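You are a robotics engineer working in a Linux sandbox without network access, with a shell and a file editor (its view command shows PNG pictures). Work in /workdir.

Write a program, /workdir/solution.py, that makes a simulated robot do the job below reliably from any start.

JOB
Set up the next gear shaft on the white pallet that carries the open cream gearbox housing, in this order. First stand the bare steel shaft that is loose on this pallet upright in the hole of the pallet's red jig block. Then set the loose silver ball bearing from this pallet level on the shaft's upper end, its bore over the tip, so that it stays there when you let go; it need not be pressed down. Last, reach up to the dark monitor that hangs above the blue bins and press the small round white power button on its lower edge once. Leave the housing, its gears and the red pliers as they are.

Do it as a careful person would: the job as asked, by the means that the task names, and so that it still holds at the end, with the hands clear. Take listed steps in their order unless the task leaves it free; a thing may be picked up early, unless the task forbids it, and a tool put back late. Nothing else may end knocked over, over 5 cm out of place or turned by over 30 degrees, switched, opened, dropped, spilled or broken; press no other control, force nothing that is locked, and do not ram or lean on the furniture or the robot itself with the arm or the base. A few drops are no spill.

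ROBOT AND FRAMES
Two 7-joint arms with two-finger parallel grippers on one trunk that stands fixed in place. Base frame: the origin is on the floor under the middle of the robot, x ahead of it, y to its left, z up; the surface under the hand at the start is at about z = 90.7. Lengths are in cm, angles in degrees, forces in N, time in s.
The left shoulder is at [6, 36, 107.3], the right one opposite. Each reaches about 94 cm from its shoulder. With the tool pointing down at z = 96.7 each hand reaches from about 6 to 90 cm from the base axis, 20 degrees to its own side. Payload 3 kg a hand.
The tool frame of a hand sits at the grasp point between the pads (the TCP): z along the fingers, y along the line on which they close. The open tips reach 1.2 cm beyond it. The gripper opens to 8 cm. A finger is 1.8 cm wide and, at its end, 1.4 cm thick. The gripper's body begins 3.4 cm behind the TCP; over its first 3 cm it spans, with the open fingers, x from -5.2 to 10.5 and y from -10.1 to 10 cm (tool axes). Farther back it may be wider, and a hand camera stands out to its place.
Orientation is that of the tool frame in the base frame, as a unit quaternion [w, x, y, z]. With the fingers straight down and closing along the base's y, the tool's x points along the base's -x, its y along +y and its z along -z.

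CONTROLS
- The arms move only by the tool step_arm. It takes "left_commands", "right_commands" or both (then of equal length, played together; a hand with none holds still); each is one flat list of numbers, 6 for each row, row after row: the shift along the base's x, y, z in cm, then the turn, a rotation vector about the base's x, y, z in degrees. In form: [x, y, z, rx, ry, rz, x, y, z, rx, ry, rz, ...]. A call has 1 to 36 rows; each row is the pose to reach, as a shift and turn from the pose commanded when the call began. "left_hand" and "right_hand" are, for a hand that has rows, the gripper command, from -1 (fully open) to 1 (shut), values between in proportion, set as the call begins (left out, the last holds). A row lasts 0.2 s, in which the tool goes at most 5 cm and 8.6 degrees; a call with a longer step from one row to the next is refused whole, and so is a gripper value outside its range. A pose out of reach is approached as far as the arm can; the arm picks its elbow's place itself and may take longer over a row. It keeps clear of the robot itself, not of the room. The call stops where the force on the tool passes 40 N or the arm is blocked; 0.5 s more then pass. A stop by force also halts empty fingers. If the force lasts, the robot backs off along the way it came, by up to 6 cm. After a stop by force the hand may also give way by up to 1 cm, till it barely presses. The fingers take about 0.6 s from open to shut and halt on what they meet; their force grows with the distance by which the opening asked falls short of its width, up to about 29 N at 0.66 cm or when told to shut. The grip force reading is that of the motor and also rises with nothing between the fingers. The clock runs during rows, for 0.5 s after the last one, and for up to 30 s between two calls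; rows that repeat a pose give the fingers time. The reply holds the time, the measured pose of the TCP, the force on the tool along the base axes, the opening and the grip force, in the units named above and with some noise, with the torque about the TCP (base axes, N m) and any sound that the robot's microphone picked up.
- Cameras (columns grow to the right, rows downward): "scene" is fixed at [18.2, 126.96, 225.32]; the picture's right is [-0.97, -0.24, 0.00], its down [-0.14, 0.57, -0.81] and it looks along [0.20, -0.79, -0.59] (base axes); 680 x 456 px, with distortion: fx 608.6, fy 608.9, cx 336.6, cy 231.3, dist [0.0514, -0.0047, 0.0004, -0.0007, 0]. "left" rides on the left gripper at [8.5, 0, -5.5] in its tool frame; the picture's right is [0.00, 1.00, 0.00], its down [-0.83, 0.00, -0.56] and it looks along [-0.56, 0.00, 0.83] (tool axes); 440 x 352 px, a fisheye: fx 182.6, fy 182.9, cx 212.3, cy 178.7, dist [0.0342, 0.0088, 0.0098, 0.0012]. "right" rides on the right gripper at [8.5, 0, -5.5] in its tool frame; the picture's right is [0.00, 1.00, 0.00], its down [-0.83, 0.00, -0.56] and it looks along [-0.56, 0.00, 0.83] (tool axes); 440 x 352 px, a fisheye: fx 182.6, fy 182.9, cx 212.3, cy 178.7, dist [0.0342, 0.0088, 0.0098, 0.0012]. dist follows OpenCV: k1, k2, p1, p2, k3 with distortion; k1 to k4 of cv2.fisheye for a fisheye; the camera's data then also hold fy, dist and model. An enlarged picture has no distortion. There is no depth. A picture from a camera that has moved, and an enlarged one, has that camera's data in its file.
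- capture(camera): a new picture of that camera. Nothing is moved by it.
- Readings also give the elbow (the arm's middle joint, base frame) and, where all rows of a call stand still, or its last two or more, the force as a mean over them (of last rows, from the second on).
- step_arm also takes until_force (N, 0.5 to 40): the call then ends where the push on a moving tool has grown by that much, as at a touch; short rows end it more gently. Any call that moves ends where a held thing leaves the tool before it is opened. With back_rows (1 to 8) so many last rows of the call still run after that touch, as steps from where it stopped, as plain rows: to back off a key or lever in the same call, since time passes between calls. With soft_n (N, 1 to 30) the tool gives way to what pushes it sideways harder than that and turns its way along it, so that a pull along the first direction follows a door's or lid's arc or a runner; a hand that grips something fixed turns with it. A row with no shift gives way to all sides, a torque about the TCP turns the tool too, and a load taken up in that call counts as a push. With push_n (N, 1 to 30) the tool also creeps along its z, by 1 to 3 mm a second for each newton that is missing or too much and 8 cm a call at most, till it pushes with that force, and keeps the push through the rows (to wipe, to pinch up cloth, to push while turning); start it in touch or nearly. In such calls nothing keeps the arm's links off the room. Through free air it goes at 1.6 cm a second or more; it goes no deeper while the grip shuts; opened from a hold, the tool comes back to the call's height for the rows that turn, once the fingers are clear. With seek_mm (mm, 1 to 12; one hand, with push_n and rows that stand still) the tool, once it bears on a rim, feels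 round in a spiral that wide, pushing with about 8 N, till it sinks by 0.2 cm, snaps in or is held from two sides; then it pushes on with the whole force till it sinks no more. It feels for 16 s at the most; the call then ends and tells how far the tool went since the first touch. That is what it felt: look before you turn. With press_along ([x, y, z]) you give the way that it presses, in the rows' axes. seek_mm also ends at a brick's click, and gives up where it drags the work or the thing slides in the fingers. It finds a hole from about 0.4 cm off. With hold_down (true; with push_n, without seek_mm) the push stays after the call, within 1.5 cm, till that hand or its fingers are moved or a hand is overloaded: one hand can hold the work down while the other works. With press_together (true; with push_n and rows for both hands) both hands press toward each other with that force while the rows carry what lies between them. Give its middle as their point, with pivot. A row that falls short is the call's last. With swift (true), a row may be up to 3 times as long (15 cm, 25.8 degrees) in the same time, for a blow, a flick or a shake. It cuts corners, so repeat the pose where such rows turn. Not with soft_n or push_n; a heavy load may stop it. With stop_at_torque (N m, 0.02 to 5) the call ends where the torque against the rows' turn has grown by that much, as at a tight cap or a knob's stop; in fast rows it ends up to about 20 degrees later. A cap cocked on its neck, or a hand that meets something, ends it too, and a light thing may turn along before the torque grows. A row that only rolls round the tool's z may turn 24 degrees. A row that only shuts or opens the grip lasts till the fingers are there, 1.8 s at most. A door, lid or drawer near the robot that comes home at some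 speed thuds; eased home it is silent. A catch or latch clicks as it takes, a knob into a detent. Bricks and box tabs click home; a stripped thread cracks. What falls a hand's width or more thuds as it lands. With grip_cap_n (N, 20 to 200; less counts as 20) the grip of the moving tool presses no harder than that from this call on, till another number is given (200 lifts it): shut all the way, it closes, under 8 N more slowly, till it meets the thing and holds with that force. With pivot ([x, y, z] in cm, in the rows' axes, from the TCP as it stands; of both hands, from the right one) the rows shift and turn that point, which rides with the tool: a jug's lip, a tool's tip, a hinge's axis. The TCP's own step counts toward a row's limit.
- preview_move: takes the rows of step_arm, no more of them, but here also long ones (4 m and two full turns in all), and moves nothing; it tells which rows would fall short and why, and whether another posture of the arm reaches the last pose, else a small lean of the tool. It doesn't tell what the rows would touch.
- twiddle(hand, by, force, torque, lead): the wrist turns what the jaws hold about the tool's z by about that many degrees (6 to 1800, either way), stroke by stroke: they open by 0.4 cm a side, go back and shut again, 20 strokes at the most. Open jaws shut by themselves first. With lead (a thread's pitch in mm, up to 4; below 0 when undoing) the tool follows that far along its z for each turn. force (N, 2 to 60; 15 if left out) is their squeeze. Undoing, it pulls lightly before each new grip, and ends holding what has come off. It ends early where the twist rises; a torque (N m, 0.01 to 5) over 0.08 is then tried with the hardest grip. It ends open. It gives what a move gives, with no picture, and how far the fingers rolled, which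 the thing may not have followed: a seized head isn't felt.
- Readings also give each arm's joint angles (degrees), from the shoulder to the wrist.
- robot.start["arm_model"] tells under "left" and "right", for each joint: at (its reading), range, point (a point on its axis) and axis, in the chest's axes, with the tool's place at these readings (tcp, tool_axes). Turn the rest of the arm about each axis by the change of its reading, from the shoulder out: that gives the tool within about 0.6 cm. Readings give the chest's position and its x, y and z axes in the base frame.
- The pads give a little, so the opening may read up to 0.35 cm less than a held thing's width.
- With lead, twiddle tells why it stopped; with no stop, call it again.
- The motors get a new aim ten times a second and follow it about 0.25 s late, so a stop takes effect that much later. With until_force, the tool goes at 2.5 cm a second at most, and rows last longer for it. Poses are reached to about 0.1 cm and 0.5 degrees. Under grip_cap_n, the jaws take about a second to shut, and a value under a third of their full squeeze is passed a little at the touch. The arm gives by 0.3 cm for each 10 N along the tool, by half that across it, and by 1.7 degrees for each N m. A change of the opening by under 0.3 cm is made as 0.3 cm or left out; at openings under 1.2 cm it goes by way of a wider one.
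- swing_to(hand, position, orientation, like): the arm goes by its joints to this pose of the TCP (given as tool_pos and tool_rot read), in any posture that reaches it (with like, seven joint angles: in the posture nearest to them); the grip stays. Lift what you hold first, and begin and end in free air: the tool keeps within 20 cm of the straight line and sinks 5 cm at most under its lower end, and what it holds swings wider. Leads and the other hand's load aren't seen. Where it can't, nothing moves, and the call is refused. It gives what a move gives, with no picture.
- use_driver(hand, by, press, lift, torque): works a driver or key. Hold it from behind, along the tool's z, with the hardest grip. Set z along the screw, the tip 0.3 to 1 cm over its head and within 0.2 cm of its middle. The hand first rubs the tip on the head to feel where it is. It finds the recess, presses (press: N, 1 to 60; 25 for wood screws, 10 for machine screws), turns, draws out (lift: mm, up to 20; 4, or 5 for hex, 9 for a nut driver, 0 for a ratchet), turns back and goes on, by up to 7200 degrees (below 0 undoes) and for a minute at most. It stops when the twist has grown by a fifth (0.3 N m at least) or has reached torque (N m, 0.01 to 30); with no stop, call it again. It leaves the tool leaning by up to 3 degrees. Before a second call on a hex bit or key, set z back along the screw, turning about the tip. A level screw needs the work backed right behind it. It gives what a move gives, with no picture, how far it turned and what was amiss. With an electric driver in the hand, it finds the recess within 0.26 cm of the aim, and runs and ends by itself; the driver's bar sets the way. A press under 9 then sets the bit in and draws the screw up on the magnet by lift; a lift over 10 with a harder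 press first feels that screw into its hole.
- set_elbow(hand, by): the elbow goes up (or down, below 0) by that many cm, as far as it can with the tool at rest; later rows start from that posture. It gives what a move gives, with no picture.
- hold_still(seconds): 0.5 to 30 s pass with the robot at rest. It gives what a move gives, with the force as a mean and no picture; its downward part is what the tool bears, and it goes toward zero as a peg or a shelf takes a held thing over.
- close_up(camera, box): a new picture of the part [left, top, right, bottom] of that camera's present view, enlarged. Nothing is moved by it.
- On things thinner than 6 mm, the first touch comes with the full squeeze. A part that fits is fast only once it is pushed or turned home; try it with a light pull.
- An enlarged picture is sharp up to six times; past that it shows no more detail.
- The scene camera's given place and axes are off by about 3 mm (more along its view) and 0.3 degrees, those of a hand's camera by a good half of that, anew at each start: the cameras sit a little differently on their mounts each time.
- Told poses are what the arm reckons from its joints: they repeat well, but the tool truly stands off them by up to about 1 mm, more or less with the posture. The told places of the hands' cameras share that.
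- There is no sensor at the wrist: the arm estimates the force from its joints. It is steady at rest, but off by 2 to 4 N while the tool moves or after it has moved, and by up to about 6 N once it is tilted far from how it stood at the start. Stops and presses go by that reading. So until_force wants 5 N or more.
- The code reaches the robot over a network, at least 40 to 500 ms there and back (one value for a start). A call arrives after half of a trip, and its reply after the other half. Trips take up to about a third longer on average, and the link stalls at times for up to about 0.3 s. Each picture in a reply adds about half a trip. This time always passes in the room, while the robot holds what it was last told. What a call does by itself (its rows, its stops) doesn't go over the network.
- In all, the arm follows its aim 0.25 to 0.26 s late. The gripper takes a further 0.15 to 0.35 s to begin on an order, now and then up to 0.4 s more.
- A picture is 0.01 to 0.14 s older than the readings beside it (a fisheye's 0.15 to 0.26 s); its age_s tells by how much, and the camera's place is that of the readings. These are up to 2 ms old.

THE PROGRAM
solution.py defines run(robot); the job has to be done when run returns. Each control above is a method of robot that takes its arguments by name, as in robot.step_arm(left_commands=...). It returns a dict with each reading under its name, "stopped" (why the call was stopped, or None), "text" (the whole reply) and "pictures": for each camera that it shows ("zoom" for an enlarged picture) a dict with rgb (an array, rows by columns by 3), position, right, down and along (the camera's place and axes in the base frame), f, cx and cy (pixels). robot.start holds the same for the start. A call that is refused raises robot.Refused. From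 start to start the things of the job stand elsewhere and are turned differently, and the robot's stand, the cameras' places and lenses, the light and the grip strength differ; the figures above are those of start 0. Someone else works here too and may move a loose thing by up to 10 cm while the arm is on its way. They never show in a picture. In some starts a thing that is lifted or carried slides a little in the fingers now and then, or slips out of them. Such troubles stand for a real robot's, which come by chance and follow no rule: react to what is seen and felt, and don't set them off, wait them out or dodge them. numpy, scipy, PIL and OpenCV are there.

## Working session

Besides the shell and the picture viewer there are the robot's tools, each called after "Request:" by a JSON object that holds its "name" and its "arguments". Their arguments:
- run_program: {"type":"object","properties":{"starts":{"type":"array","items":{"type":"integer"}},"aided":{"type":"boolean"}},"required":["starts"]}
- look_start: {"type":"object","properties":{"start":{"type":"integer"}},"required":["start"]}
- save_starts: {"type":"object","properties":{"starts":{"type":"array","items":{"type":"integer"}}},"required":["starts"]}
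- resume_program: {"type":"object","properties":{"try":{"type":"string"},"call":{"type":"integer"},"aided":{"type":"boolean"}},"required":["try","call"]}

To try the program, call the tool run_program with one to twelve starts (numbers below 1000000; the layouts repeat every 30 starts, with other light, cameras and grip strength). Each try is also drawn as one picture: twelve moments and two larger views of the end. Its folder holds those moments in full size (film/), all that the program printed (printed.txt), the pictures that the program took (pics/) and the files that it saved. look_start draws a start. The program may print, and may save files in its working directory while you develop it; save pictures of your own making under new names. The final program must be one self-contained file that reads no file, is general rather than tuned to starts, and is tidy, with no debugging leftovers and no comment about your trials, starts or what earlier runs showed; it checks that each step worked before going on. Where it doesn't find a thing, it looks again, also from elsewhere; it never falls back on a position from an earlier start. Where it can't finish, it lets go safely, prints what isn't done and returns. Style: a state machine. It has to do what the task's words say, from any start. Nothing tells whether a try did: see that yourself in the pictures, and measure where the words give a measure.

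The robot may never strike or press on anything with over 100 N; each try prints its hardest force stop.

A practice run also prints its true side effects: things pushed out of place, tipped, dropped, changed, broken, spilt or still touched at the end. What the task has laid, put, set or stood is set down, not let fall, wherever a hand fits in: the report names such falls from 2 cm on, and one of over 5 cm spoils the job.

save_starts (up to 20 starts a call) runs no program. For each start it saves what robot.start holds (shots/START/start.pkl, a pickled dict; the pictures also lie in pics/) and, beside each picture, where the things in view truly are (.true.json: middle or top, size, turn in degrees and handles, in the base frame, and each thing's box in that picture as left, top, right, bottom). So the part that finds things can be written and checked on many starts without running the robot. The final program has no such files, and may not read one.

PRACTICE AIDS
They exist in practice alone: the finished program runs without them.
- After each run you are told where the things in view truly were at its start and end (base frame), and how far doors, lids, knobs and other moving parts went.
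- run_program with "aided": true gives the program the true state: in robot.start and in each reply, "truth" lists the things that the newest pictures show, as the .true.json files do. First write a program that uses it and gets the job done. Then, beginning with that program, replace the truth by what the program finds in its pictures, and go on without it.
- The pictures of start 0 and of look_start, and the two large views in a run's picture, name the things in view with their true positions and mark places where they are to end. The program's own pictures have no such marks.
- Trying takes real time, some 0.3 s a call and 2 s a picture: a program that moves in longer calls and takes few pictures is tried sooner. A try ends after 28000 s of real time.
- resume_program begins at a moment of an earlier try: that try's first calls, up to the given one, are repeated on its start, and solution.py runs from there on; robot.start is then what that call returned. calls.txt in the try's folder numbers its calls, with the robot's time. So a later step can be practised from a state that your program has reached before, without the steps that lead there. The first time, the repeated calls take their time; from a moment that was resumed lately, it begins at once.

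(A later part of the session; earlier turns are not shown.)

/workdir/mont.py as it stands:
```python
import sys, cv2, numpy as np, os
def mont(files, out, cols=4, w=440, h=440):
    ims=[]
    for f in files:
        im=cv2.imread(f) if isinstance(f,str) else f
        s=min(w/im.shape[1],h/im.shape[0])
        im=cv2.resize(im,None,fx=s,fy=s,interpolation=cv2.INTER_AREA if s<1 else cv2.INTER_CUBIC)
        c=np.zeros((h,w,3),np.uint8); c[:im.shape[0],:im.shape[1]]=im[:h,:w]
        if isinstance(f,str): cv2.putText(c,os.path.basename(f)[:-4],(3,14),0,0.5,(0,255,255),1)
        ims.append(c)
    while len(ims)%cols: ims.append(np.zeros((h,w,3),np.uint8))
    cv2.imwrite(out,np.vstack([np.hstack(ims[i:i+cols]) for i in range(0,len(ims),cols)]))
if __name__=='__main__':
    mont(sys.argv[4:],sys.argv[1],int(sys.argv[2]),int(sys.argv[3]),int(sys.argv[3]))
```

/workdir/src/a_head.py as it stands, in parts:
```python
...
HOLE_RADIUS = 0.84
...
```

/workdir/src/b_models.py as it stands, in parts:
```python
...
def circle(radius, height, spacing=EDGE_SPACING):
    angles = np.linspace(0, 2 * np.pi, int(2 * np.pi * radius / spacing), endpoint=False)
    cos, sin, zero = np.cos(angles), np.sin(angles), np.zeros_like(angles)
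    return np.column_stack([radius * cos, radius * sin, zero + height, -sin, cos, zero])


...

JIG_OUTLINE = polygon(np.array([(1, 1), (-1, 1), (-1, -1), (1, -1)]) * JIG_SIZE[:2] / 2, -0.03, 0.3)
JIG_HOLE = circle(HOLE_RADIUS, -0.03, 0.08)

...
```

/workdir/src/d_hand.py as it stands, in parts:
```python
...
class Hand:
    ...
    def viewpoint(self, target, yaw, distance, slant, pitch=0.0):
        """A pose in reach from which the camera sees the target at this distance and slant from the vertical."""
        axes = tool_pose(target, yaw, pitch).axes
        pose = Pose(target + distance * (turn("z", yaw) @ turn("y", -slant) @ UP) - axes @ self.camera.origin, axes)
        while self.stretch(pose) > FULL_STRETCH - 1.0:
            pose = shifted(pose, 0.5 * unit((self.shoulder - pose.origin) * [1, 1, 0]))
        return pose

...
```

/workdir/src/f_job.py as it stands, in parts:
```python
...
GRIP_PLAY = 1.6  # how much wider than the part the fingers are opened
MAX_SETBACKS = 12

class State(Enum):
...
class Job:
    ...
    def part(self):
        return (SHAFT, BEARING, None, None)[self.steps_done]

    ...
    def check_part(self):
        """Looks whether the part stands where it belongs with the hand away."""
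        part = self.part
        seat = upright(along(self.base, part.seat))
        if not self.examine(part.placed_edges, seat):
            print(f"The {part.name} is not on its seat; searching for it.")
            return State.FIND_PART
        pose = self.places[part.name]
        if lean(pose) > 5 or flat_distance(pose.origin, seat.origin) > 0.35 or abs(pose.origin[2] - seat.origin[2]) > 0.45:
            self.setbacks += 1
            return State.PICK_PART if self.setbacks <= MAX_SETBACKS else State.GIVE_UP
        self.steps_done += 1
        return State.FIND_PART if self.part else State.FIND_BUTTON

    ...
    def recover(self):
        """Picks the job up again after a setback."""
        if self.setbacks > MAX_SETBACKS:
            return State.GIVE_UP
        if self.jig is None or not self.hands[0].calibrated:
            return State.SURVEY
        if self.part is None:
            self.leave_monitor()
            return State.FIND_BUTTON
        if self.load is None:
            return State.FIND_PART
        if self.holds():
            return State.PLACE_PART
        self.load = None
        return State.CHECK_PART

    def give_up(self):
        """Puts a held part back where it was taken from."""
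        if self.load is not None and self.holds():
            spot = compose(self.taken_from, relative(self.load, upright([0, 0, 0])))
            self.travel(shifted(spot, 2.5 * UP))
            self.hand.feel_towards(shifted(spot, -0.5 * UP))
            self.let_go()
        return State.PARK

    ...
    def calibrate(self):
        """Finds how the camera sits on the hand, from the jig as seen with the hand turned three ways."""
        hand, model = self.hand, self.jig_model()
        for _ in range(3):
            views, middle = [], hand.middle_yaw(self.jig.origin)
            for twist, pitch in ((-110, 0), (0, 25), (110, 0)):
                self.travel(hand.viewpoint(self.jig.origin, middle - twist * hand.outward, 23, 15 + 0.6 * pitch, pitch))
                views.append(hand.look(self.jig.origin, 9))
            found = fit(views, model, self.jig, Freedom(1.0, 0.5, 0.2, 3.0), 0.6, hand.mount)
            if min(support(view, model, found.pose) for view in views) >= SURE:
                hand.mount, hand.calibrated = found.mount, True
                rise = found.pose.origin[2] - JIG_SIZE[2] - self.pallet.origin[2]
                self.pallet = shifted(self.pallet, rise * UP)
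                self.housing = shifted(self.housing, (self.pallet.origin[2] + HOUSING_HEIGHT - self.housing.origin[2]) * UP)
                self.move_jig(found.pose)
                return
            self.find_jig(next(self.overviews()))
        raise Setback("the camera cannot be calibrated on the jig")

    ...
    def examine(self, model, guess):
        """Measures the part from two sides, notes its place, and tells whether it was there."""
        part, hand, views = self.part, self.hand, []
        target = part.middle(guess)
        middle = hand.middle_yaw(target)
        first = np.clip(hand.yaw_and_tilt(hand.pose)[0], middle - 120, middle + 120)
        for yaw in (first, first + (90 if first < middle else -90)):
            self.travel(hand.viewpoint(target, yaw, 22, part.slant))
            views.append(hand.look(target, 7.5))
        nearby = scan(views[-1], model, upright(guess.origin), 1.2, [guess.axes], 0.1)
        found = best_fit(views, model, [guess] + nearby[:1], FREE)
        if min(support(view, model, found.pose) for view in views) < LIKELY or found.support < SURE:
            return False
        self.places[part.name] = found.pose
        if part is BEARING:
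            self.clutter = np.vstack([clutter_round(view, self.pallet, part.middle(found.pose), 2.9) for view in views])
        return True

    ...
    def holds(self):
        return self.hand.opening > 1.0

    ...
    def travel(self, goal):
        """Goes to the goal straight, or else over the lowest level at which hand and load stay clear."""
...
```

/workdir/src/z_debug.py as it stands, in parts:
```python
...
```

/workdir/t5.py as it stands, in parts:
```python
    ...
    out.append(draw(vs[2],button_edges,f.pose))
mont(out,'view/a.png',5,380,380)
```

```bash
        return Pose(along(self.button, gap + FINGER_TIP), np.column_stack([-y, -x, -z]))

    def leave_monitor(self):
        hand = self.hand
        if self.part is None and angle_between(hand.pose.axes[:, 2], -UP) > 60:
            hand.move(shifted(hand.pose, -6 * hand.pose.axes[:, 2]), 2.0)
            hand.move(tool_pose(self.ready_pose().origin + [4, 0, 18], pitch=80))
            hand.move(self.ready_pose())


def refit_button(views, guess):
    """Fits the button to all views, starting from places along the first one's line of sight."""
    sight = unit(guess.origin - views[0].camera.origin)
    guesses = [shifted(guess, depth * sight) for depth in np.arange(-6, 6.1, 0.25)]
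    guesses.sort(key=lambda pose: -support(views[-1], button_edges, pose))
    return best_fit(views, button_edges, [guess] + guesses[:4], FREE, 0.4)


def run(robot):
    Job(robot).run()
E
sed -i 's/^from collections import namedtuple/import itertools\nfrom collections import namedtuple/' src/a_head.py
cat > src/z_debug.py <<'E'


# ---- dev only
import builtins, time as _time, traceback as _tb
_LOG = open('log.txt', 'w')
np.set_printoptions(precision=2, suppress=True, linewidth=200)
def log(*a): builtins.print(*a, file=_LOG, flush=True)
def print(*a): log('PRINT', *a); builtins.print(*a)
_truth = {}
def _tr(r):
    for t in r.get('truth', []) or []:
        if t['name'] in ('steel shaft', "near jig's hole", 'ball bearing', 'monitor power button'):
            new = (t.get('centre', t.get('top')), t.get('tilt'))
            if _truth.get(t['name']) != new: log('      TRUTH', t['name'], *new)
            _truth[t['name']] = new
_n = [0]
_note = Hand.note
def note(self, r):
    _note(self, r)
    y, t = self.yaw_and_tilt(self.pose)
    extra = [l for l in r['text'].split('\n') if not l.startswith(('left_', 'right_', 'chest', 'clock', 'left joints', 'right joints'))] if r is not self.robot.start else ''
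    log('   ', _n[0], 't=%.1f' % r['clock'], self.side[0], self.pose.origin, 'yaw %.0f tilt %.1f' % (y, np.degrees(np.linalg.norm(t))), 'open', self.opening, 'F', r[self.side + '_contact_force'], r['stopped'] or '', extra or '')
Hand.note = note
_step = Hand.step
def step(self, *a, **k):
    _n[0] += 1; _step(self, *a, **k)
Hand.step = step
_depth = [0]; _pics = [0]
def _draw(views, model, f, tag):
    if f.pose is None: return
    ims = []
    for view in views:
        im = np.clip(view.rgb, 0, 255).astype(np.uint8)[:, :, ::-1].copy()
        for u, v in view.edges(model, f.pose)[1]:
            if abs(u) < 2000 and abs(v) < 2000: cv2.circle(im, (int(round(u * 16)), int(round(v * 16))), 8, (0, 255, 0), -1, cv2.LINE_AA, 4)
        ims.append(im)
    _pics[0] += 1
    cv2.imwrite('fit%02d_%s.jpg' % (_pics[0], model.__name__[:-6]), np.hstack(ims))
def _wrap(name):
    f0 = globals()[name]
    def f(views, model, *a, **k):
        _depth[0] += 1
        try: r = f0(views, model, *a, **k)
        finally: _depth[0] -= 1
        if not _depth[0]:
            if DRAW: _draw(views, model, r, name)
            log('      fit%02d' % _pics[0], model.__name__, len(views), None if r.pose is None else (r.pose.origin, 'lean %.1f' % lean(r.pose)), 'support %.2f' % r.support, [round(support(v, model, r.pose), 2) for v in views] if len(views) > 1 and r.pose is not None else '', '' if r.mount is None else (r.mount[:3], np.degrees(r.mount[3:])))
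        return r
    globals()[name] = f
DRAW = True
_wrap('fit'); _wrap('best_fit')
def _wrapm(name):
    f0 = getattr(Job, name)
    def f(self, *a, **k):
        log('STATE' if name in [s.value for s in State] else '  >', name, self.part and self.part.name); t = _time.process_time()
        r = f0(self, *a, **k)
        if isinstance(r, Pose): log('  <', name, r.origin, 'yaw %.0f' % self.hand.yaw_and_tilt(r)[0], 'tilt %.0f' % angle_between(r.axes[:, 2], -UP), 'load', None if self.load is None else (self.load.origin, self.load.axes[:, 2]), '%.1fs' % (_time.process_time() - t))
        return r
    setattr(Job, name, f)
for _m in [s.value for s in State if s.value] + ['calibrate', 'plan_grasp', 'measure_load', 'find_jig']: _wrapm(_m)
class _R:
    def __init__(s, r): s.r = r; s.start = r.start; s.Refused = r.Refused; _tr(r.start)
    def __getattr__(s, k): return getattr(s.r, k)
    def close_up(s, **k):
        _n[0] += 1; r = s.r.close_up(**k); log('   ', _n[0], 'look'); _tr(r); return r
def run(robot):
    try: Job(_R(robot)).run()
    except Exception:
        log(_tb.format_exc()); raise
E
cat > build.sh <<'E'
#!/bin/bash
# ./build.sh [dev]  concatenates src into solution.py
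cd /workdir
cat src/[a-y]_*.py > solution.py
[ "$1" = dev ] && cat src/z_debug.py >> solution.py
python3 -m py_compile solution.py && wc -l solution.py
E
chmod +x build.sh; ./build.sh dev; python3 t5.py | cut -c1-200 | head -14
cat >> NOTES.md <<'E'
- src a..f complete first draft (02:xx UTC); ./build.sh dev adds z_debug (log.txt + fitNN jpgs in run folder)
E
```

```text
1147 solution.pyTraceback (most recent call last):
  File "/workdir/t5.py", line 7, in <module>
    h=spot_housing(v); p=spot_pallet(v,h.pose); j=spot_jig(v,p.pose)
                                                  ~~~~~~~~^^^^^^^^^^
TypeError: spot_jig() missing 1 required positional argument: 'model'
```

Request:
{"name": "run_program", "arguments": {"starts": [7], "aided": true}}

```text
start 7: the program ran to its end; ended at 448 s after 204 calls; force stops 0; side effects: none; picture: runs/009_start7/film.png
truly, at the start (base frame, cm): steel shaft middle [54.6, -0.8, 97.4], turned -155.0 degrees; near jig's hole top [64.5, -0.1, 92.8], turned 166.0 degrees; ball bearing middle [63.3, 14.0, 92.7], turned -143.0 degrees; mouth of the shaft's upper journal top [54.6, -0.8, 101.9], turned -155.0 degrees; oil bottle cap middle [88.2, -22.2, 130.2], turned -180.0 degrees; oil bottle middle [88.2, -22.2, 126.3], turned -180.0 degrees; 5 mm hex driver bit middle [89.4, 23.1, 108.2], turned -180.0 degrees; thumb screw middle [66.5, 64.3, 100.8], turned 180.0 degrees; pliers handle middle [51.9, 17.0, 92.6], turned to 30.0 degrees (shut 0.0, open 38.0); gearbox cover middle [46.4, -66.8, 102.9], turned -180.0 degrees; parts bin middle [99.4, -36.0, 129.4], turned -180.0 degrees; track roller middle [68.6, -34.2, 88.0], turned to 0.0 degrees (shut 0.0, open 360.0); track roller middle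 [68.6, -38.7, 88.0], turned to 0.0 degrees (shut 0.0, open 360.0); cross screwdriver middle [77.0, 48.0, 93.5], turned -172.0 degrees; track roller middle [68.6, -29.6, 88.0], turned to 0.0 degrees (shut 0.0, open 360.0); track roller middle [68.6, 29.5, 88.0], turned to 0.0 degrees (shut 0.0, open 360.0)
truly, at the end (base frame, cm): steel shaft middle [64.4, 0.0, 98.2], turned -155.0 degrees; near jig's hole top [64.5, 0.0, 92.8], turned 166.0 degrees; ball bearing middle [64.4, 0.0, 103.4], turned -143.0 degrees; mouth of the shaft's upper journal top [64.4, 0.0, 102.7], turned -155.0 degrees; track roller middle [36.0, -38.7, 88.0], turned to 0.0 degrees (shut 0.0, open 360.0); gearbox cover middle [46.4, -66.8, 102.9], turned -180.0 degrees; track roller middle [36.0, -34.2, 88.0], turned to 0.0 degrees (shut 0.0, open 360.0); track roller middle [36.0, -43.3, 88.0], turned to 0.0 degrees (shut 0.0, open 360.0); track roller middle [36.0, -29.6, 88.0], turned to 0.0 degrees (shut 0.0, open 360.0); track roller middle [36.0, 29.5, 88.0], turned to 0.0 degrees (shut 0.0, open 360.0); track roller middle [36.0, -47.8, 88.0], turned to 0.0 degrees (shut 0.0, open 360.0); pliers handle middle [51.9, 17.0, 92.6], turned to 30.0 degrees (shut 0.0, open 38.0); track roller middle [36.0, -25.1, 88.0], turned to 0.0 degrees (shut 0.0, open 360.0); track roller middle [36.0, 25.0, 88.0], turned to 0.0 degrees (shut 0.0, open 360.0); track roller middle [36.0, -52.4, 88.0], turned to -0.0 degrees (shut 0.0, open 360.0); circlip pliers middle [50.7, 12.8, 92.6], turned -33.0 degrees
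truly, parts that move: pliers handle turns from 0 (shut) to 38 (open) degrees: 30 at the start, 30 to 30 on the way, 30 at the end; track roller turns from 0 (shut) to 360 (open) degrees: 0 at the start, 0 to 0 on the way, 0 at the end; track roller turns from 0 (shut) to 360 (open) degrees: 0 at the start, 0 to 0 on the way, 0 at the end; track roller turns from 0 (shut) to 360 (open) degrees: 0 at the start, 0 to 0 on the way, 0 at the end; track roller turns from 0 (shut) to 360 (open) degrees: 0 at the start, 0 to 0 on the way, 0 at the end; track roller turns from 0 (shut) to 360 (open) degrees: 0 at the start, 0 to 0 on the way, 0 at the end; track roller turns from 0 (shut) to 360 (open) degrees: 0 at the start, 0 to 0 on the way, 0 at the end; track roller turns from 0 (shut) to 360 (open) degrees: 0 at the start, 0 to 0 on the way, 0 at the end
Setback in CHECK_PART: there is no clear way
Setback in FIND_PART: the bearing is not in sight
Setback in FIND_PART: the bearing is not in sight
Setback in FIND_PART: the bearing is not in sight
Setback in FIND_PART: the bearing is not in sight
Setback in FIND_PART: the bearing is not in sight
Setback in FIND_PART: the bearing is not in sight
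Setback in FIND_PART: the bearing is not in sight
Setback in FIND_PART: the bearing is not in sight
Setback in FIND_PART: the bearing is not in sight
Setback in FIND_PART: the bearing is not in sight
Setback in FIND_PART: the bearing is not in sight
Setback in FIND_PART: the bearing is not in sight
Not done: set the bearing on the shaft
Not done: press the monitor's power button
```

```bash
cd /workdir && head -150 runs/009_start7/log.txt | cut -c1-220; python3 - <<'E'
import glob,cv2,numpy as np
fs=sorted(glob.glob('/workdir/runs/009_start7/fit*.jpg'))
print(len(fs))
E
cat > fits.py <<'E'
import sys,glob,cv2,numpy as np
from mont import mont
R=sys.argv[1]; lo,hi=(int(sys.argv[2]),int(sys.argv[3])) if len(sys.argv)>3 else (0,999)
size=int(sys.argv[4]) if len(sys.argv)>4 else 270
ims=[]
for f in sorted(glob.glob(R+'/fit*.jpg'),key=lambda f:int(f.split('/fit')[1].split('_')[0])):
    n=int(f.split('/fit')[1].split('_')[0])
    if lo<=n<=hi:
        im=cv2.imread(f)
        for k in range(im.shape[1]//440):
            t=im[:,k*440:(k+1)*440].copy(); cv2.putText(t,str(n),(3,30),0,1,(0,255,255),2); ims.append(t)
mont(ims,'view/a.png',1900//size,size,size)
E
python3 fits.py runs/009_start7 0 24
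```

```text
      TRUTH steel shaft [54.6, -0.8, 97.4] 0
      TRUTH near jig's hole [64.5, -0.1, 92.8] None
      TRUTH ball bearing [63.3, 14.0, 92.7] 0
    0 t=0.0 r [ 57.31 -36.01 130.63] yaw 0 tilt 0.0 open 8.0 F [0.0, 0.0, 0.0]  
    0 t=0.0 l [ 57.28  35.95 130.68] yaw 0 tilt 0.1 open 8.0 F [0.0, 0.0, 0.0]  
STATE survey shaft
    1 t=2.1 r [ 44.02 -38.02 121.25] yaw 0 tilt 0.0 open 8.0 F [0.7, 0.1, -1.9]  
    2 t=4.3 l [ 44.01  38.03 121.24] yaw 0 tilt 0.1 open 8.0 F [0.4, -0.5, -1.3]  
    3 t=7.6 r [ 45.94  -1.01 126.03] yaw 0 tilt 9.9 open 8.0 F [-0.8, 2.0, -3.3]  
    4 look
      fit01 housing_edges 1 (array([44.32,  1.1 , 99.67]), 'lean 1.7') support 0.81  
      fit02 pallet_edges 1 (array([52.11,  4.37, 91.87]), 'lean 0.0') support 0.96  
  > find_jig shaft
      fit03 jig_edges 1 (array([64.25, -0.04, 95.57]), 'lean 0.0') support 0.89  
  > calibrate shaft
    5 t=10.9 r [ 66.41  -1.47 112.27] yaw -33 tilt 0.3 open 8.0 F [0.2, 0.9, -2.8]  
    6 look
    7 t=16.6 r [ 63.97  -1.37 114.08] yaw 77 tilt 25.2 open 8.0 F [0.6, -0.7, -1.8]  
    8 look
    9 t=22.3 r [ 61.72  -0.33 112.32] yaw 187 tilt 0.4 open 8.0 F [1.2, -0.7, -2.4]  
    10 look
      fit04 jig_edges 3 (array([64.47, -0.14, 95.69]), 'lean 0.0') support 0.93 [0.97, 0.96, 0.86] (array([-0.16,  0.14, -0.15]), array([-0.14, -0.06, -0.16]))
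STATE find_part shaft
    11 t=27.0 r [ 58.36   6.6  115.78] yaw 83 tilt 0.5 open 8.0 F [0.4, 0.0, -2.3]  
    12 look
      fit05 shaft_edges 1 (array([54.46, -0.81, 91.92]), 'lean 0.3') support 0.74  
    13 t=29.8 r [ 54.3   -2.36 111.42] yaw 83 tilt 0.0 open 8.0 F [0.9, 0.9, -1.7]  
    14 look
    15 t=34.1 r [ 53.1  -0.6 111.4] yaw -7 tilt 0.3 open 8.0 F [1.3, 0.8, -1.7]  
    16 look
      fit06 shaft_edges 2 (array([54.59, -0.83, 92.11]), 'lean 0.2') support 0.83 [0.83, 0.84] 
STATE pick_part shaft
  > plan_grasp shaft
  < plan_grasp [ 54.57  -0.85 100.01] yaw 205 tilt 0 load None 0.1s
    17 t=37.6 r [ 53.1  -0.6 111.4] yaw -7 tilt 0.3 open 4.5 F [1.3, 0.7, -1.7]  
    18 t=43.3 r [ 54.24  -0.73 107.61] yaw 157 tilt 0.2 open 4.5 F [-0.3, 0.5, -0.6]  
    19 t=45.9 r [ 54.52  -0.87 106.57] yaw 205 tilt 0.4 open 4.5 F [0.0, 1.4, -2.5]  
    20 look
      fit07 seated_shaft_edges 1 (array([54.58, -0.78, 92.12]), 'lean 0.1') support 0.83  
    21 t=50.3 r [54.55 -0.9  99.94] yaw 205 tilt 0.3 open 4.5 F [0.6, 0.0, -2.7]  
    22 look
      fit08 seated_shaft_edges 1 (array([54.62, -0.76, 92.14]), 'lean 0.2') support 0.82  
    23 t=53.5 r [54.56 -0.89 99.96] yaw 205 tilt 0.3 open 2.88 F [0.4, 0.1, -2.7]  
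STATE place_part shaft
    24 t=57.4 r [ 64.48  -0.18 106.49] yaw 205 tilt 0.2 open 2.88 F [1.0, 0.0, -4.4]  
    25 look
      TRUTH steel shaft [64.5, -0.1, 103.9] 1
  > measure_load shaft
      fit09 seated_shaft_edges 1 (array([64.43, -0.1 , 98.65]), 'lean 0.4') support 0.80  
  < measure_load [64.43 -0.1  98.65] yaw -94 tilt 180 load (array([ 0.02, -0.08,  7.84]), array([-0.  ,  0.01, -1.  ])) 0.0s
      fit10 jig_edges 1 (array([64.41, -0.11, 95.68]), 'lean 0.1') support 0.85  
    26 t=60.0 r [ 64.46  -0.13 104.05] yaw 205 tilt 0.5 open 2.88 F [-0.1, -0.2, -5.3]  
    27 t=61.4 r [ 64.39  -0.17 104.  ] yaw 205 tilt 0.5 open 2.88 F [-0.9, 0.4, -5.4]  
    28 t=65.6 r [ 64.37  -0.08 100.77] yaw 205 tilt 0.2 open 2.88 F [0.0, 0.0, -4.7] stopped in row 17 (right hand): the force on the tool changed by as much as was asked; the commanded pose now lies on the row's line, a
    29 look
      TRUTH steel shaft [64.4, 0.0, 98.2] 1
      TRUTH near jig's hole [64.5, 0.0, 92.8] None
  > measure_load shaft
      fit11 seated_shaft_edges 1 (array([64.31,  0.02, 92.94]), 'lean 0.8') support 0.78  
  < measure_load [64.31  0.02 92.94] yaw -46 tilt 179 load (array([ 0.01, -0.11,  7.83]), array([ 0.  ,  0.01, -1.  ])) 0.0s
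    30 t=68.7 r [ 64.37  -0.09 100.77] yaw 205 tilt 0.2 open 4.5 F [0.0, 0.0, -2.1]  
    31 t=71.3 r [ 64.37  -0.04 107.27] yaw 205 tilt 0.2 open 4.5 F [0.4, -1.8, -1.9]  
STATE check_part shaft
    32 t=73.0 r [ 65.79   0.25 112.28] yaw 197 tilt 0.3 open 4.5 F [1.4, 0.3, -1.5]  
    33 look
    34 t=77.2 r [ 64.85  -1.46 112.26] yaw 107 tilt 0.0 open 4.5 F [-0.4, -0.1, -2.0]  
    35 look
      fit12 seated_shaft_edges 2 (array([64.36,  0.  , 92.88]), 'lean 0.4') support 0.78 [0.76, 0.81] 
STATE find_part bearing
    36 t=79.9 r [ 58.4    6.56 115.78] yaw 83 tilt 0.1 open 4.5 F [0.3, 1.1, -2.3]  
    37 look
      fit13 bearing_edges 1 (array([63.38, 13.98, 91.87]), 'lean 0.2') support 0.60  
    38 t=84.3 r [ 52.11  -3.61 117.05] yaw 0 tilt 0.3 open 4.5 F [0.4, 0.6, -2.3]  
    39 t=87.3 r [ 43.99 -38.   121.22] yaw 0 tilt 0.2 open 4.5 F [1.9, -1.3, -1.8]  
    40 t=90.0 l [ 52.1   12.33 116.97] yaw 0 tilt 0.1 open 8.0 F [0.3, 0.5, -0.9]  
  > calibrate bearing
    41 t=92.2 l [ 66.55   1.19 112.37] yaw 33 tilt 0.2 open 8.0 F [1.4, -2.0, -0.3]  
    42 look
    43 t=98.0 l [ 64.03   1.31 114.14] yaw -77 tilt 24.9 open 8.0 F [0.3, 0.0, -0.9]  
    44 look
    45 t=103.7 l [ 61.93   0.23 112.35] yaw -187 tilt 0.3 open 8.0 F [-0.8, -0.6, -1.1]  
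    46 look
      fit14 filled_jig_edges 3 (array([64.44, -0.04, 95.88]), 'lean 0.0') support 0.95 [0.99, 0.88, 1.0] (array([ 0.09,  0.09, -0.11]), array([-0.06,  0.07, -0.23]))
    47 t=106.2 l [ 59.46  14.54 108.5 ] yaw -186 tilt 0.1 open 8.0 F [1.6, -0.5, -0.4]  
    48 look
    49 t=110.5 l [ 62.9   10.05 108.52] yaw -96 tilt 0.3 open 8.0 F [0.4, 0.1, -0.2]  
    50 look
      fit15 bearing_edges 2 (array([63.3 , 14.01, 92.25]), 'lean 0.7') support 0.85 [0.87, 0.83] 
STATE pick_part bearing
  > plan_grasp bearing
  < plan_grasp [63.29 14.03 93.65] yaw -65 tilt 1 load None 0.2s
    51 t=113.9 l [ 62.89  10.04 108.53] yaw -96 tilt 0.4 open 6.29 F [0.7, 0.4, -0.4]  
    52 t=116.1 l [ 63.28  14.02 100.19] yaw -65 tilt 0.7 open 6.29 F [1.4, 0.2, -1.3]  
    53 look
      fit16 bearing_edges 1 (array([63.37, 14.02, 92.26]), 'lean 0.2') support 0.90  
    54 t=120.7 l [63.31 14.06 93.55] yaw -65 tilt 0.7 open 6.29 F [0.9, 0.4, -0.6]  
    55 look
      fit17 bearing_edges 1 (array([63.35, 14.03, 92.3 ]), 'lean 0.1') support 0.87  
    56 t=123.7 l [63.31 14.06 93.56] yaw -65 tilt 0.7 open 4.62 F [1.0, 0.0, -0.6]  
STATE place_part bearing
    57 t=129.4 l [ 64.44  -0.02 108.83] yaw -65 tilt 0.1 open 4.62 F [-0.2, 0.9, -3.1]  
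    58 look
      TRUTH ball bearing [64.5, 0.0, 107.9] 1
  > measure_load bearing
      fit18 bearing_edges 1 (array([ 64.54,  -0.08, 107.51]), 'lean 0.5') support 0.83  
  < measure_load [ 64.54  -0.08 107.51] yaw -210 tilt 179 load (array([-0.1 ,  0.07,  1.32]), array([-0.01, -0.  , -1.  ])) 0.0s
      fit19 seated_shaft_edges 1 (array([64.4 , -0.05, 93.06]), 'lean 0.5') support 0.79  
    59 t=132.4 l [ 64.39   0.   105.65] yaw -65 tilt 0.5 open 4.62 F [1.3, -0.3, -2.5]  
    60 t=134.9 l [ 64.42  -0.03 104.28] yaw -65 tilt 0.5 open 4.62 F [0.1, -0.3, -0.5] stopped in row 8 (left hand): the force on the tool changed by as much as was asked; the commanded pose now lies on the row's line, a
    61 look
      TRUTH steel shaft [64.4, 0.0, 98.2] 0
      TRUTH ball bearing [64.4, 0.0, 103.4] 0
  > measure_load bearing
      fit20 bearing_edges 1 (array([ 64.47,  -0.05, 102.95]), 'lean 0.3') support 0.84  
  < measure_load [ 64.47  -0.05 102.95] yaw 26 tilt 180 load (array([-0.03,  0.04,  1.33]), array([-0.01,  0.  , -1.  ])) 0.0s
    62 t=137.9 l [ 64.42  -0.03 104.28] yaw -65 tilt 0.5 open 6.32 F [-0.1, -0.2, -0.6]  
    63 t=140.6 l [ 64.34   0.01 110.79] yaw -65 tilt 0.5 open 6.32 F [0.9, -0.8, -1.9]  
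STATE check_part bearing
PRINT Setback in CHECK_PART: there is no clear way
STATE recover bearing
STATE find_part bearing
    64 t=142.5 l [ 58.59   2.12 115.97] yaw -76 tilt 0.2 open 6.32 F [1.9, -0.7, -2.4]  
    65 look
      fit21 bearing_edges 1 (array([69.08, -6.37, 92.11]), 'lean 0.1') support 0.51  
    66 t=146.8 l [ 52.18  12.38 117.17] yaw 0 tilt 0.3 open 6.32 F [1.3, 0.2, -1.3]  
    67 t=149.5 l [ 43.95  38.02 121.23] yaw 0 tilt 0.3 open 6.32 F [0.2, -1.7, -1.3]  
    68 t=152.5 r [ 52.12  -3.57 117.17] yaw 0 tilt 0.2 open 4.5 F [-2.1, 1.1, -2.2]  
    69 t=154.9 r [ 73.09  -6.47 108.81] yaw 0 tilt 0.2 open 4.5 F [1.3, 0.2, -0.5]  
    70 look
    71 t=159.1 r [ 69.08  -2.4  108.82] yaw 90 tilt 0.1 open 4.5 F [0.8, -0.8, -3.6]  
    72 look
      fit22 bearing_edges 2 (array([70.12, -5.89, 92.09]), 'lean 5.6') support 0.27 [0.26, 0.27] 
    73 t=163.3 r [ 55.8    4.65 116.01] yaw 173 tilt 0.3 open 4.5 F [-0.1, 1.3, -1.0]  
    74 look
      fit23 bearing_edges 1 (array([36.96,  8.9 , 92.18]), 'lean 0.1') support 0.39  
    75 t=169.9 r [ 60.09   4.06 116.05] yaw 7 tilt 0.3 open 4.5 F [-1.8, 1.7, -0.3]  
    76 t=171.5 r [ 60.3    4.09 115.99] yaw -7 tilt 0.2 open 4.5 F [0.5, -0.2, -2.8]  
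    77 look
      fit24 bearing_edges 1 (array([68.96, -7.9 , 92.18]), 'lean 0.0') support 0.34  
    78 t=176.5 r [ 46.15   6.71 116.07] yaw 90 tilt 0.4 open 4.5 F [-0.9, 2.3, -1.8]  
    79 look
      fit25 bearing_edges 1 (array([37.44,  5.44, 92.11]), 'lean 0.1') support 0.36  
    80 t=179.8 r [ 63.31   5.7  116.01] yaw 80 tilt 0.4 open 4.5 F [-0.5, 0.3, -0.1]  
    81 look
      fit26 bearing_edges 1 (array([67.61, 21.97, 92.18]), 'lean 0.1') support 0.38  
PRINT Setback in FIND_PART: the bearing is not in sight
STATE recover bearing
STATE find_part bearing
    82 t=182.3 r [ 58.39   6.59 115.98] yaw 82 tilt 0.2 open 4.5 F [1.7, 0.7, -1.5]  
    83 look
81
```

View /workdir/view/a.png

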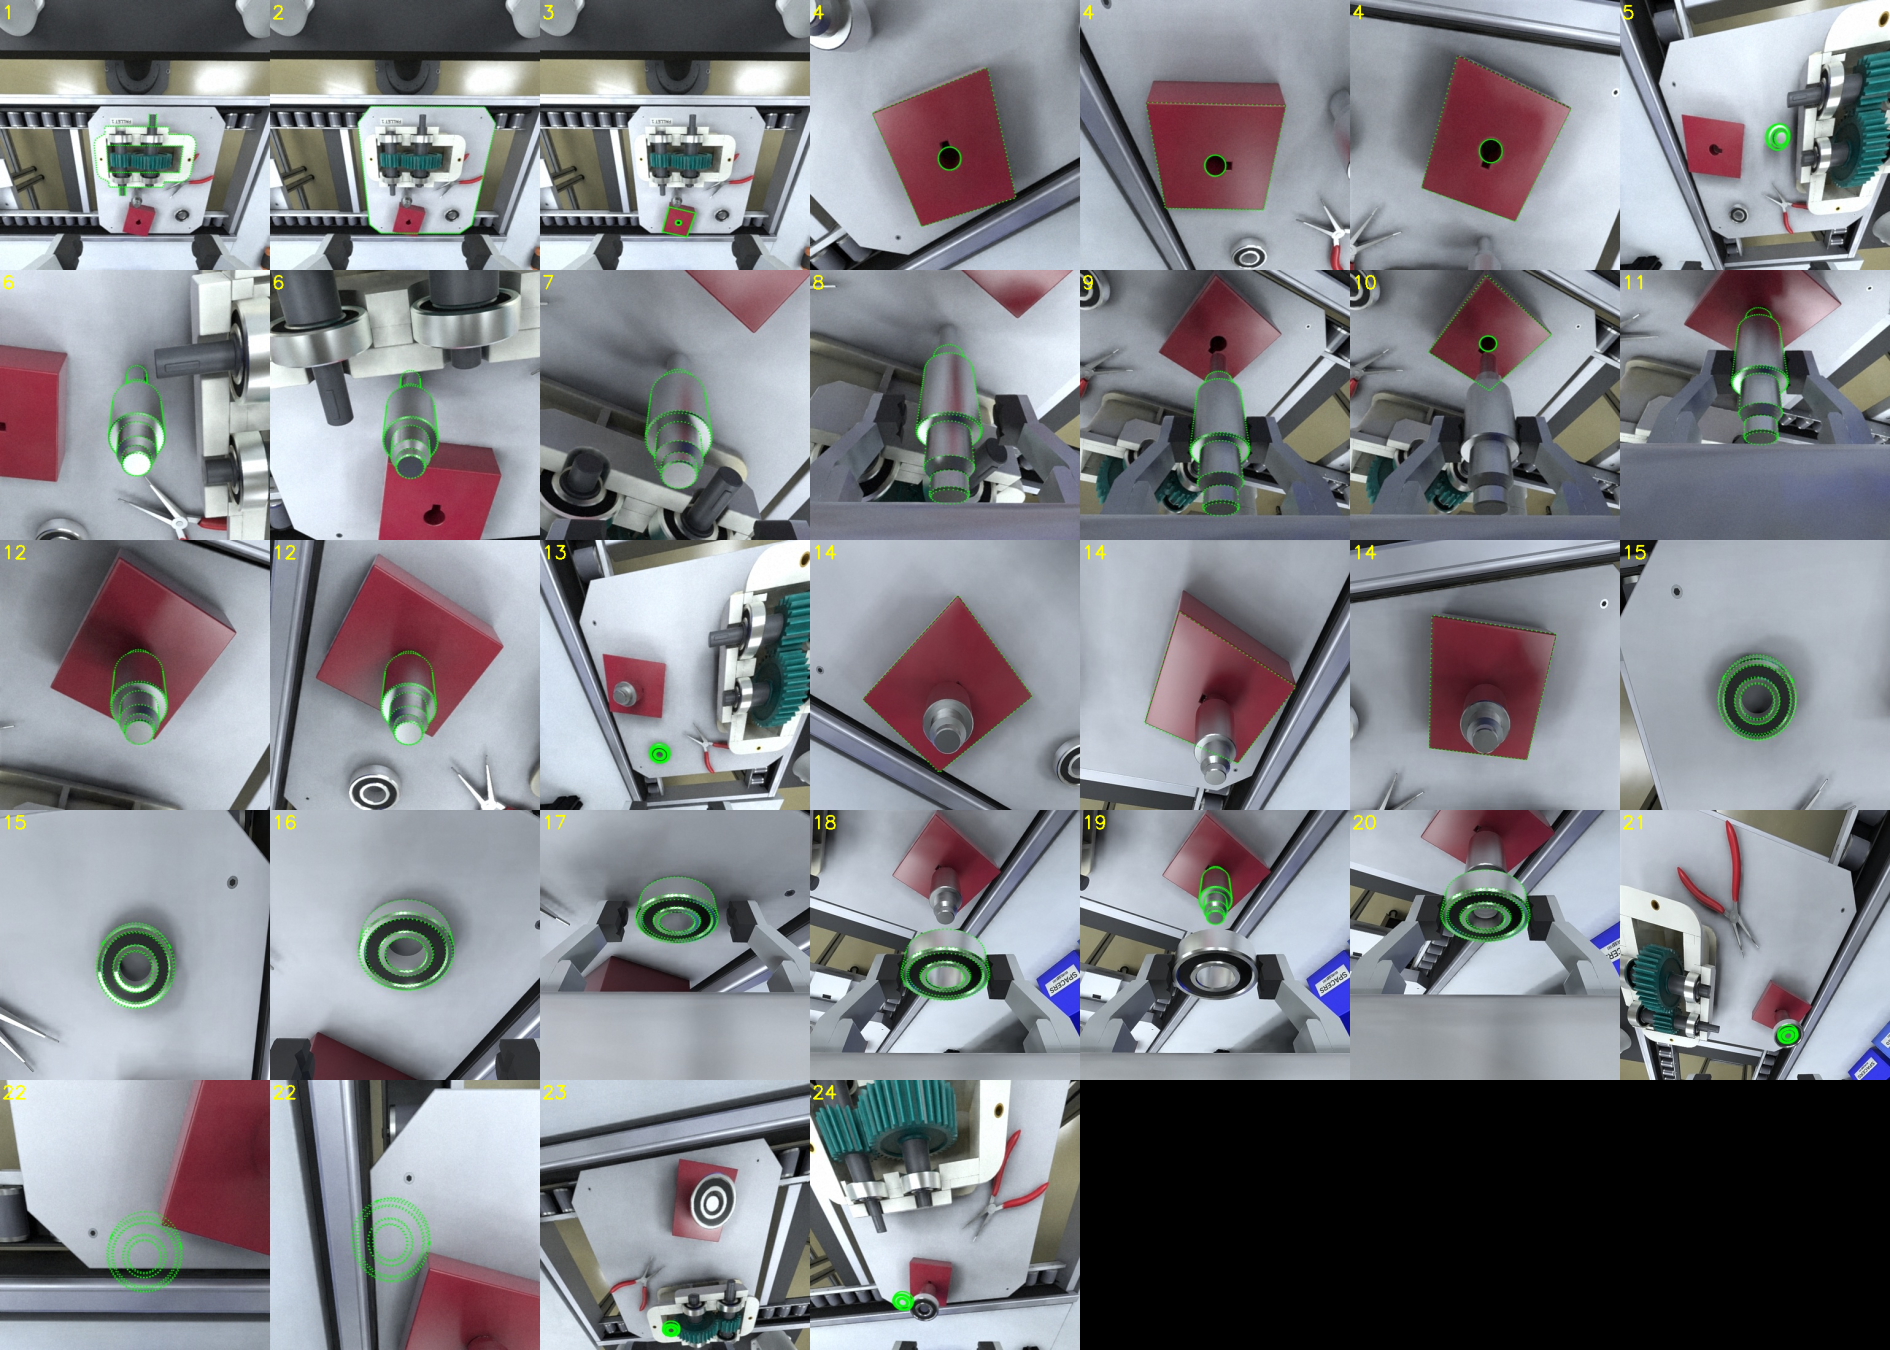

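```bash
cd /workdir && python3 - <<'E'
s=open('src/f_job.py').read()
s=s.replace('''        for yaw in (first, first + (90 if first < middle else -90)):
            self.travel(hand.viewpoint(target, yaw, 22, part.slant))
''','''        for yaw in (first, first + (90 if first < middle else -90)):
            self.travel(hand.viewpoint(target, yaw, min(22, self.pallet.origin[2] + 27 - target[2]), part.slant))
''')
s=s.replace('''        if self.load is None:
            return State.FIND_PART
        if self.holds():
            return State.PLACE_PART
        self.load = None
        return State.CHECK_PART
''','''        if self.load is not None and self.holds():
            return State.PLACE_PART
        self.load = None
        return State.FIND_PART if self.taken_from is None else State.CHECK_PART
''')
s=s.replace('''        self.steps_done += 1
        return State.FIND_PART if self.part else State.FIND_BUTTON''','''        self.steps_done, self.setbacks, self.taken_from = self.steps_done + 1, 0, None
        return State.FIND_PART if self.part else State.FIND_BUTTON''')
s=s.replace('MAX_SETBACKS = 12','MAX_SETBACKS = 7  # for each step')
s=s.replace('''            for twist, pitch in ((-110, 0), (0, 25), (110, 0)):
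                self.travel(hand.viewpoint(self.jig.origin, middle - twist * hand.outward, 23, 15 + 0.6 * pitch, pitch))''','''            for twist, pitch in ((-90, 0), (0, 30), (0, -25), (90, 0)):
                self.travel(hand.viewpoint(self.jig.origin, middle - twist * hand.outward, 22, 15 + 0.7 * pitch, pitch))''')
s=s.replace('with the hand turned three ways','with the hand turned and pitched both ways')
open('src/f_job.py','w').write(s)
s=open('src/b_models.py').read()
s=s.replace('JIG_SIZE[:2] / 2, -0.03, 0.3)','JIG_SIZE[:2] / 2, -0.08, 0.3)').replace('circle(HOLE_RADIUS, -0.03, 0.08)','circle(HOLE_RADIUS, -0.05, 0.08)')
open('src/b_models.py','w').write(s)
E
cat > brief.py <<'E'
import sys,re,glob
for R in sorted(glob.glob('runs/%s_start*'%sys.argv[1]),key=lambda r:int(r.split('start')[1])):
    L=open(R+'/log.txt').read().split('\n')
    print('==',R,[l for l in L if ' t=' in l][-1].split()[1], 'looks',sum('look' in l for l in L))
    for l in L:
        if re.search(sys.argv[2] if len(sys.argv)>2 else r'PRINT|jig_edges 4|heard|Traceback|Error',l): print('  ',re.sub(r'array|stopped in row.*?heard','',l.strip())[:230])
E
./build.sh dev
```

```text
1145 solution.py
```

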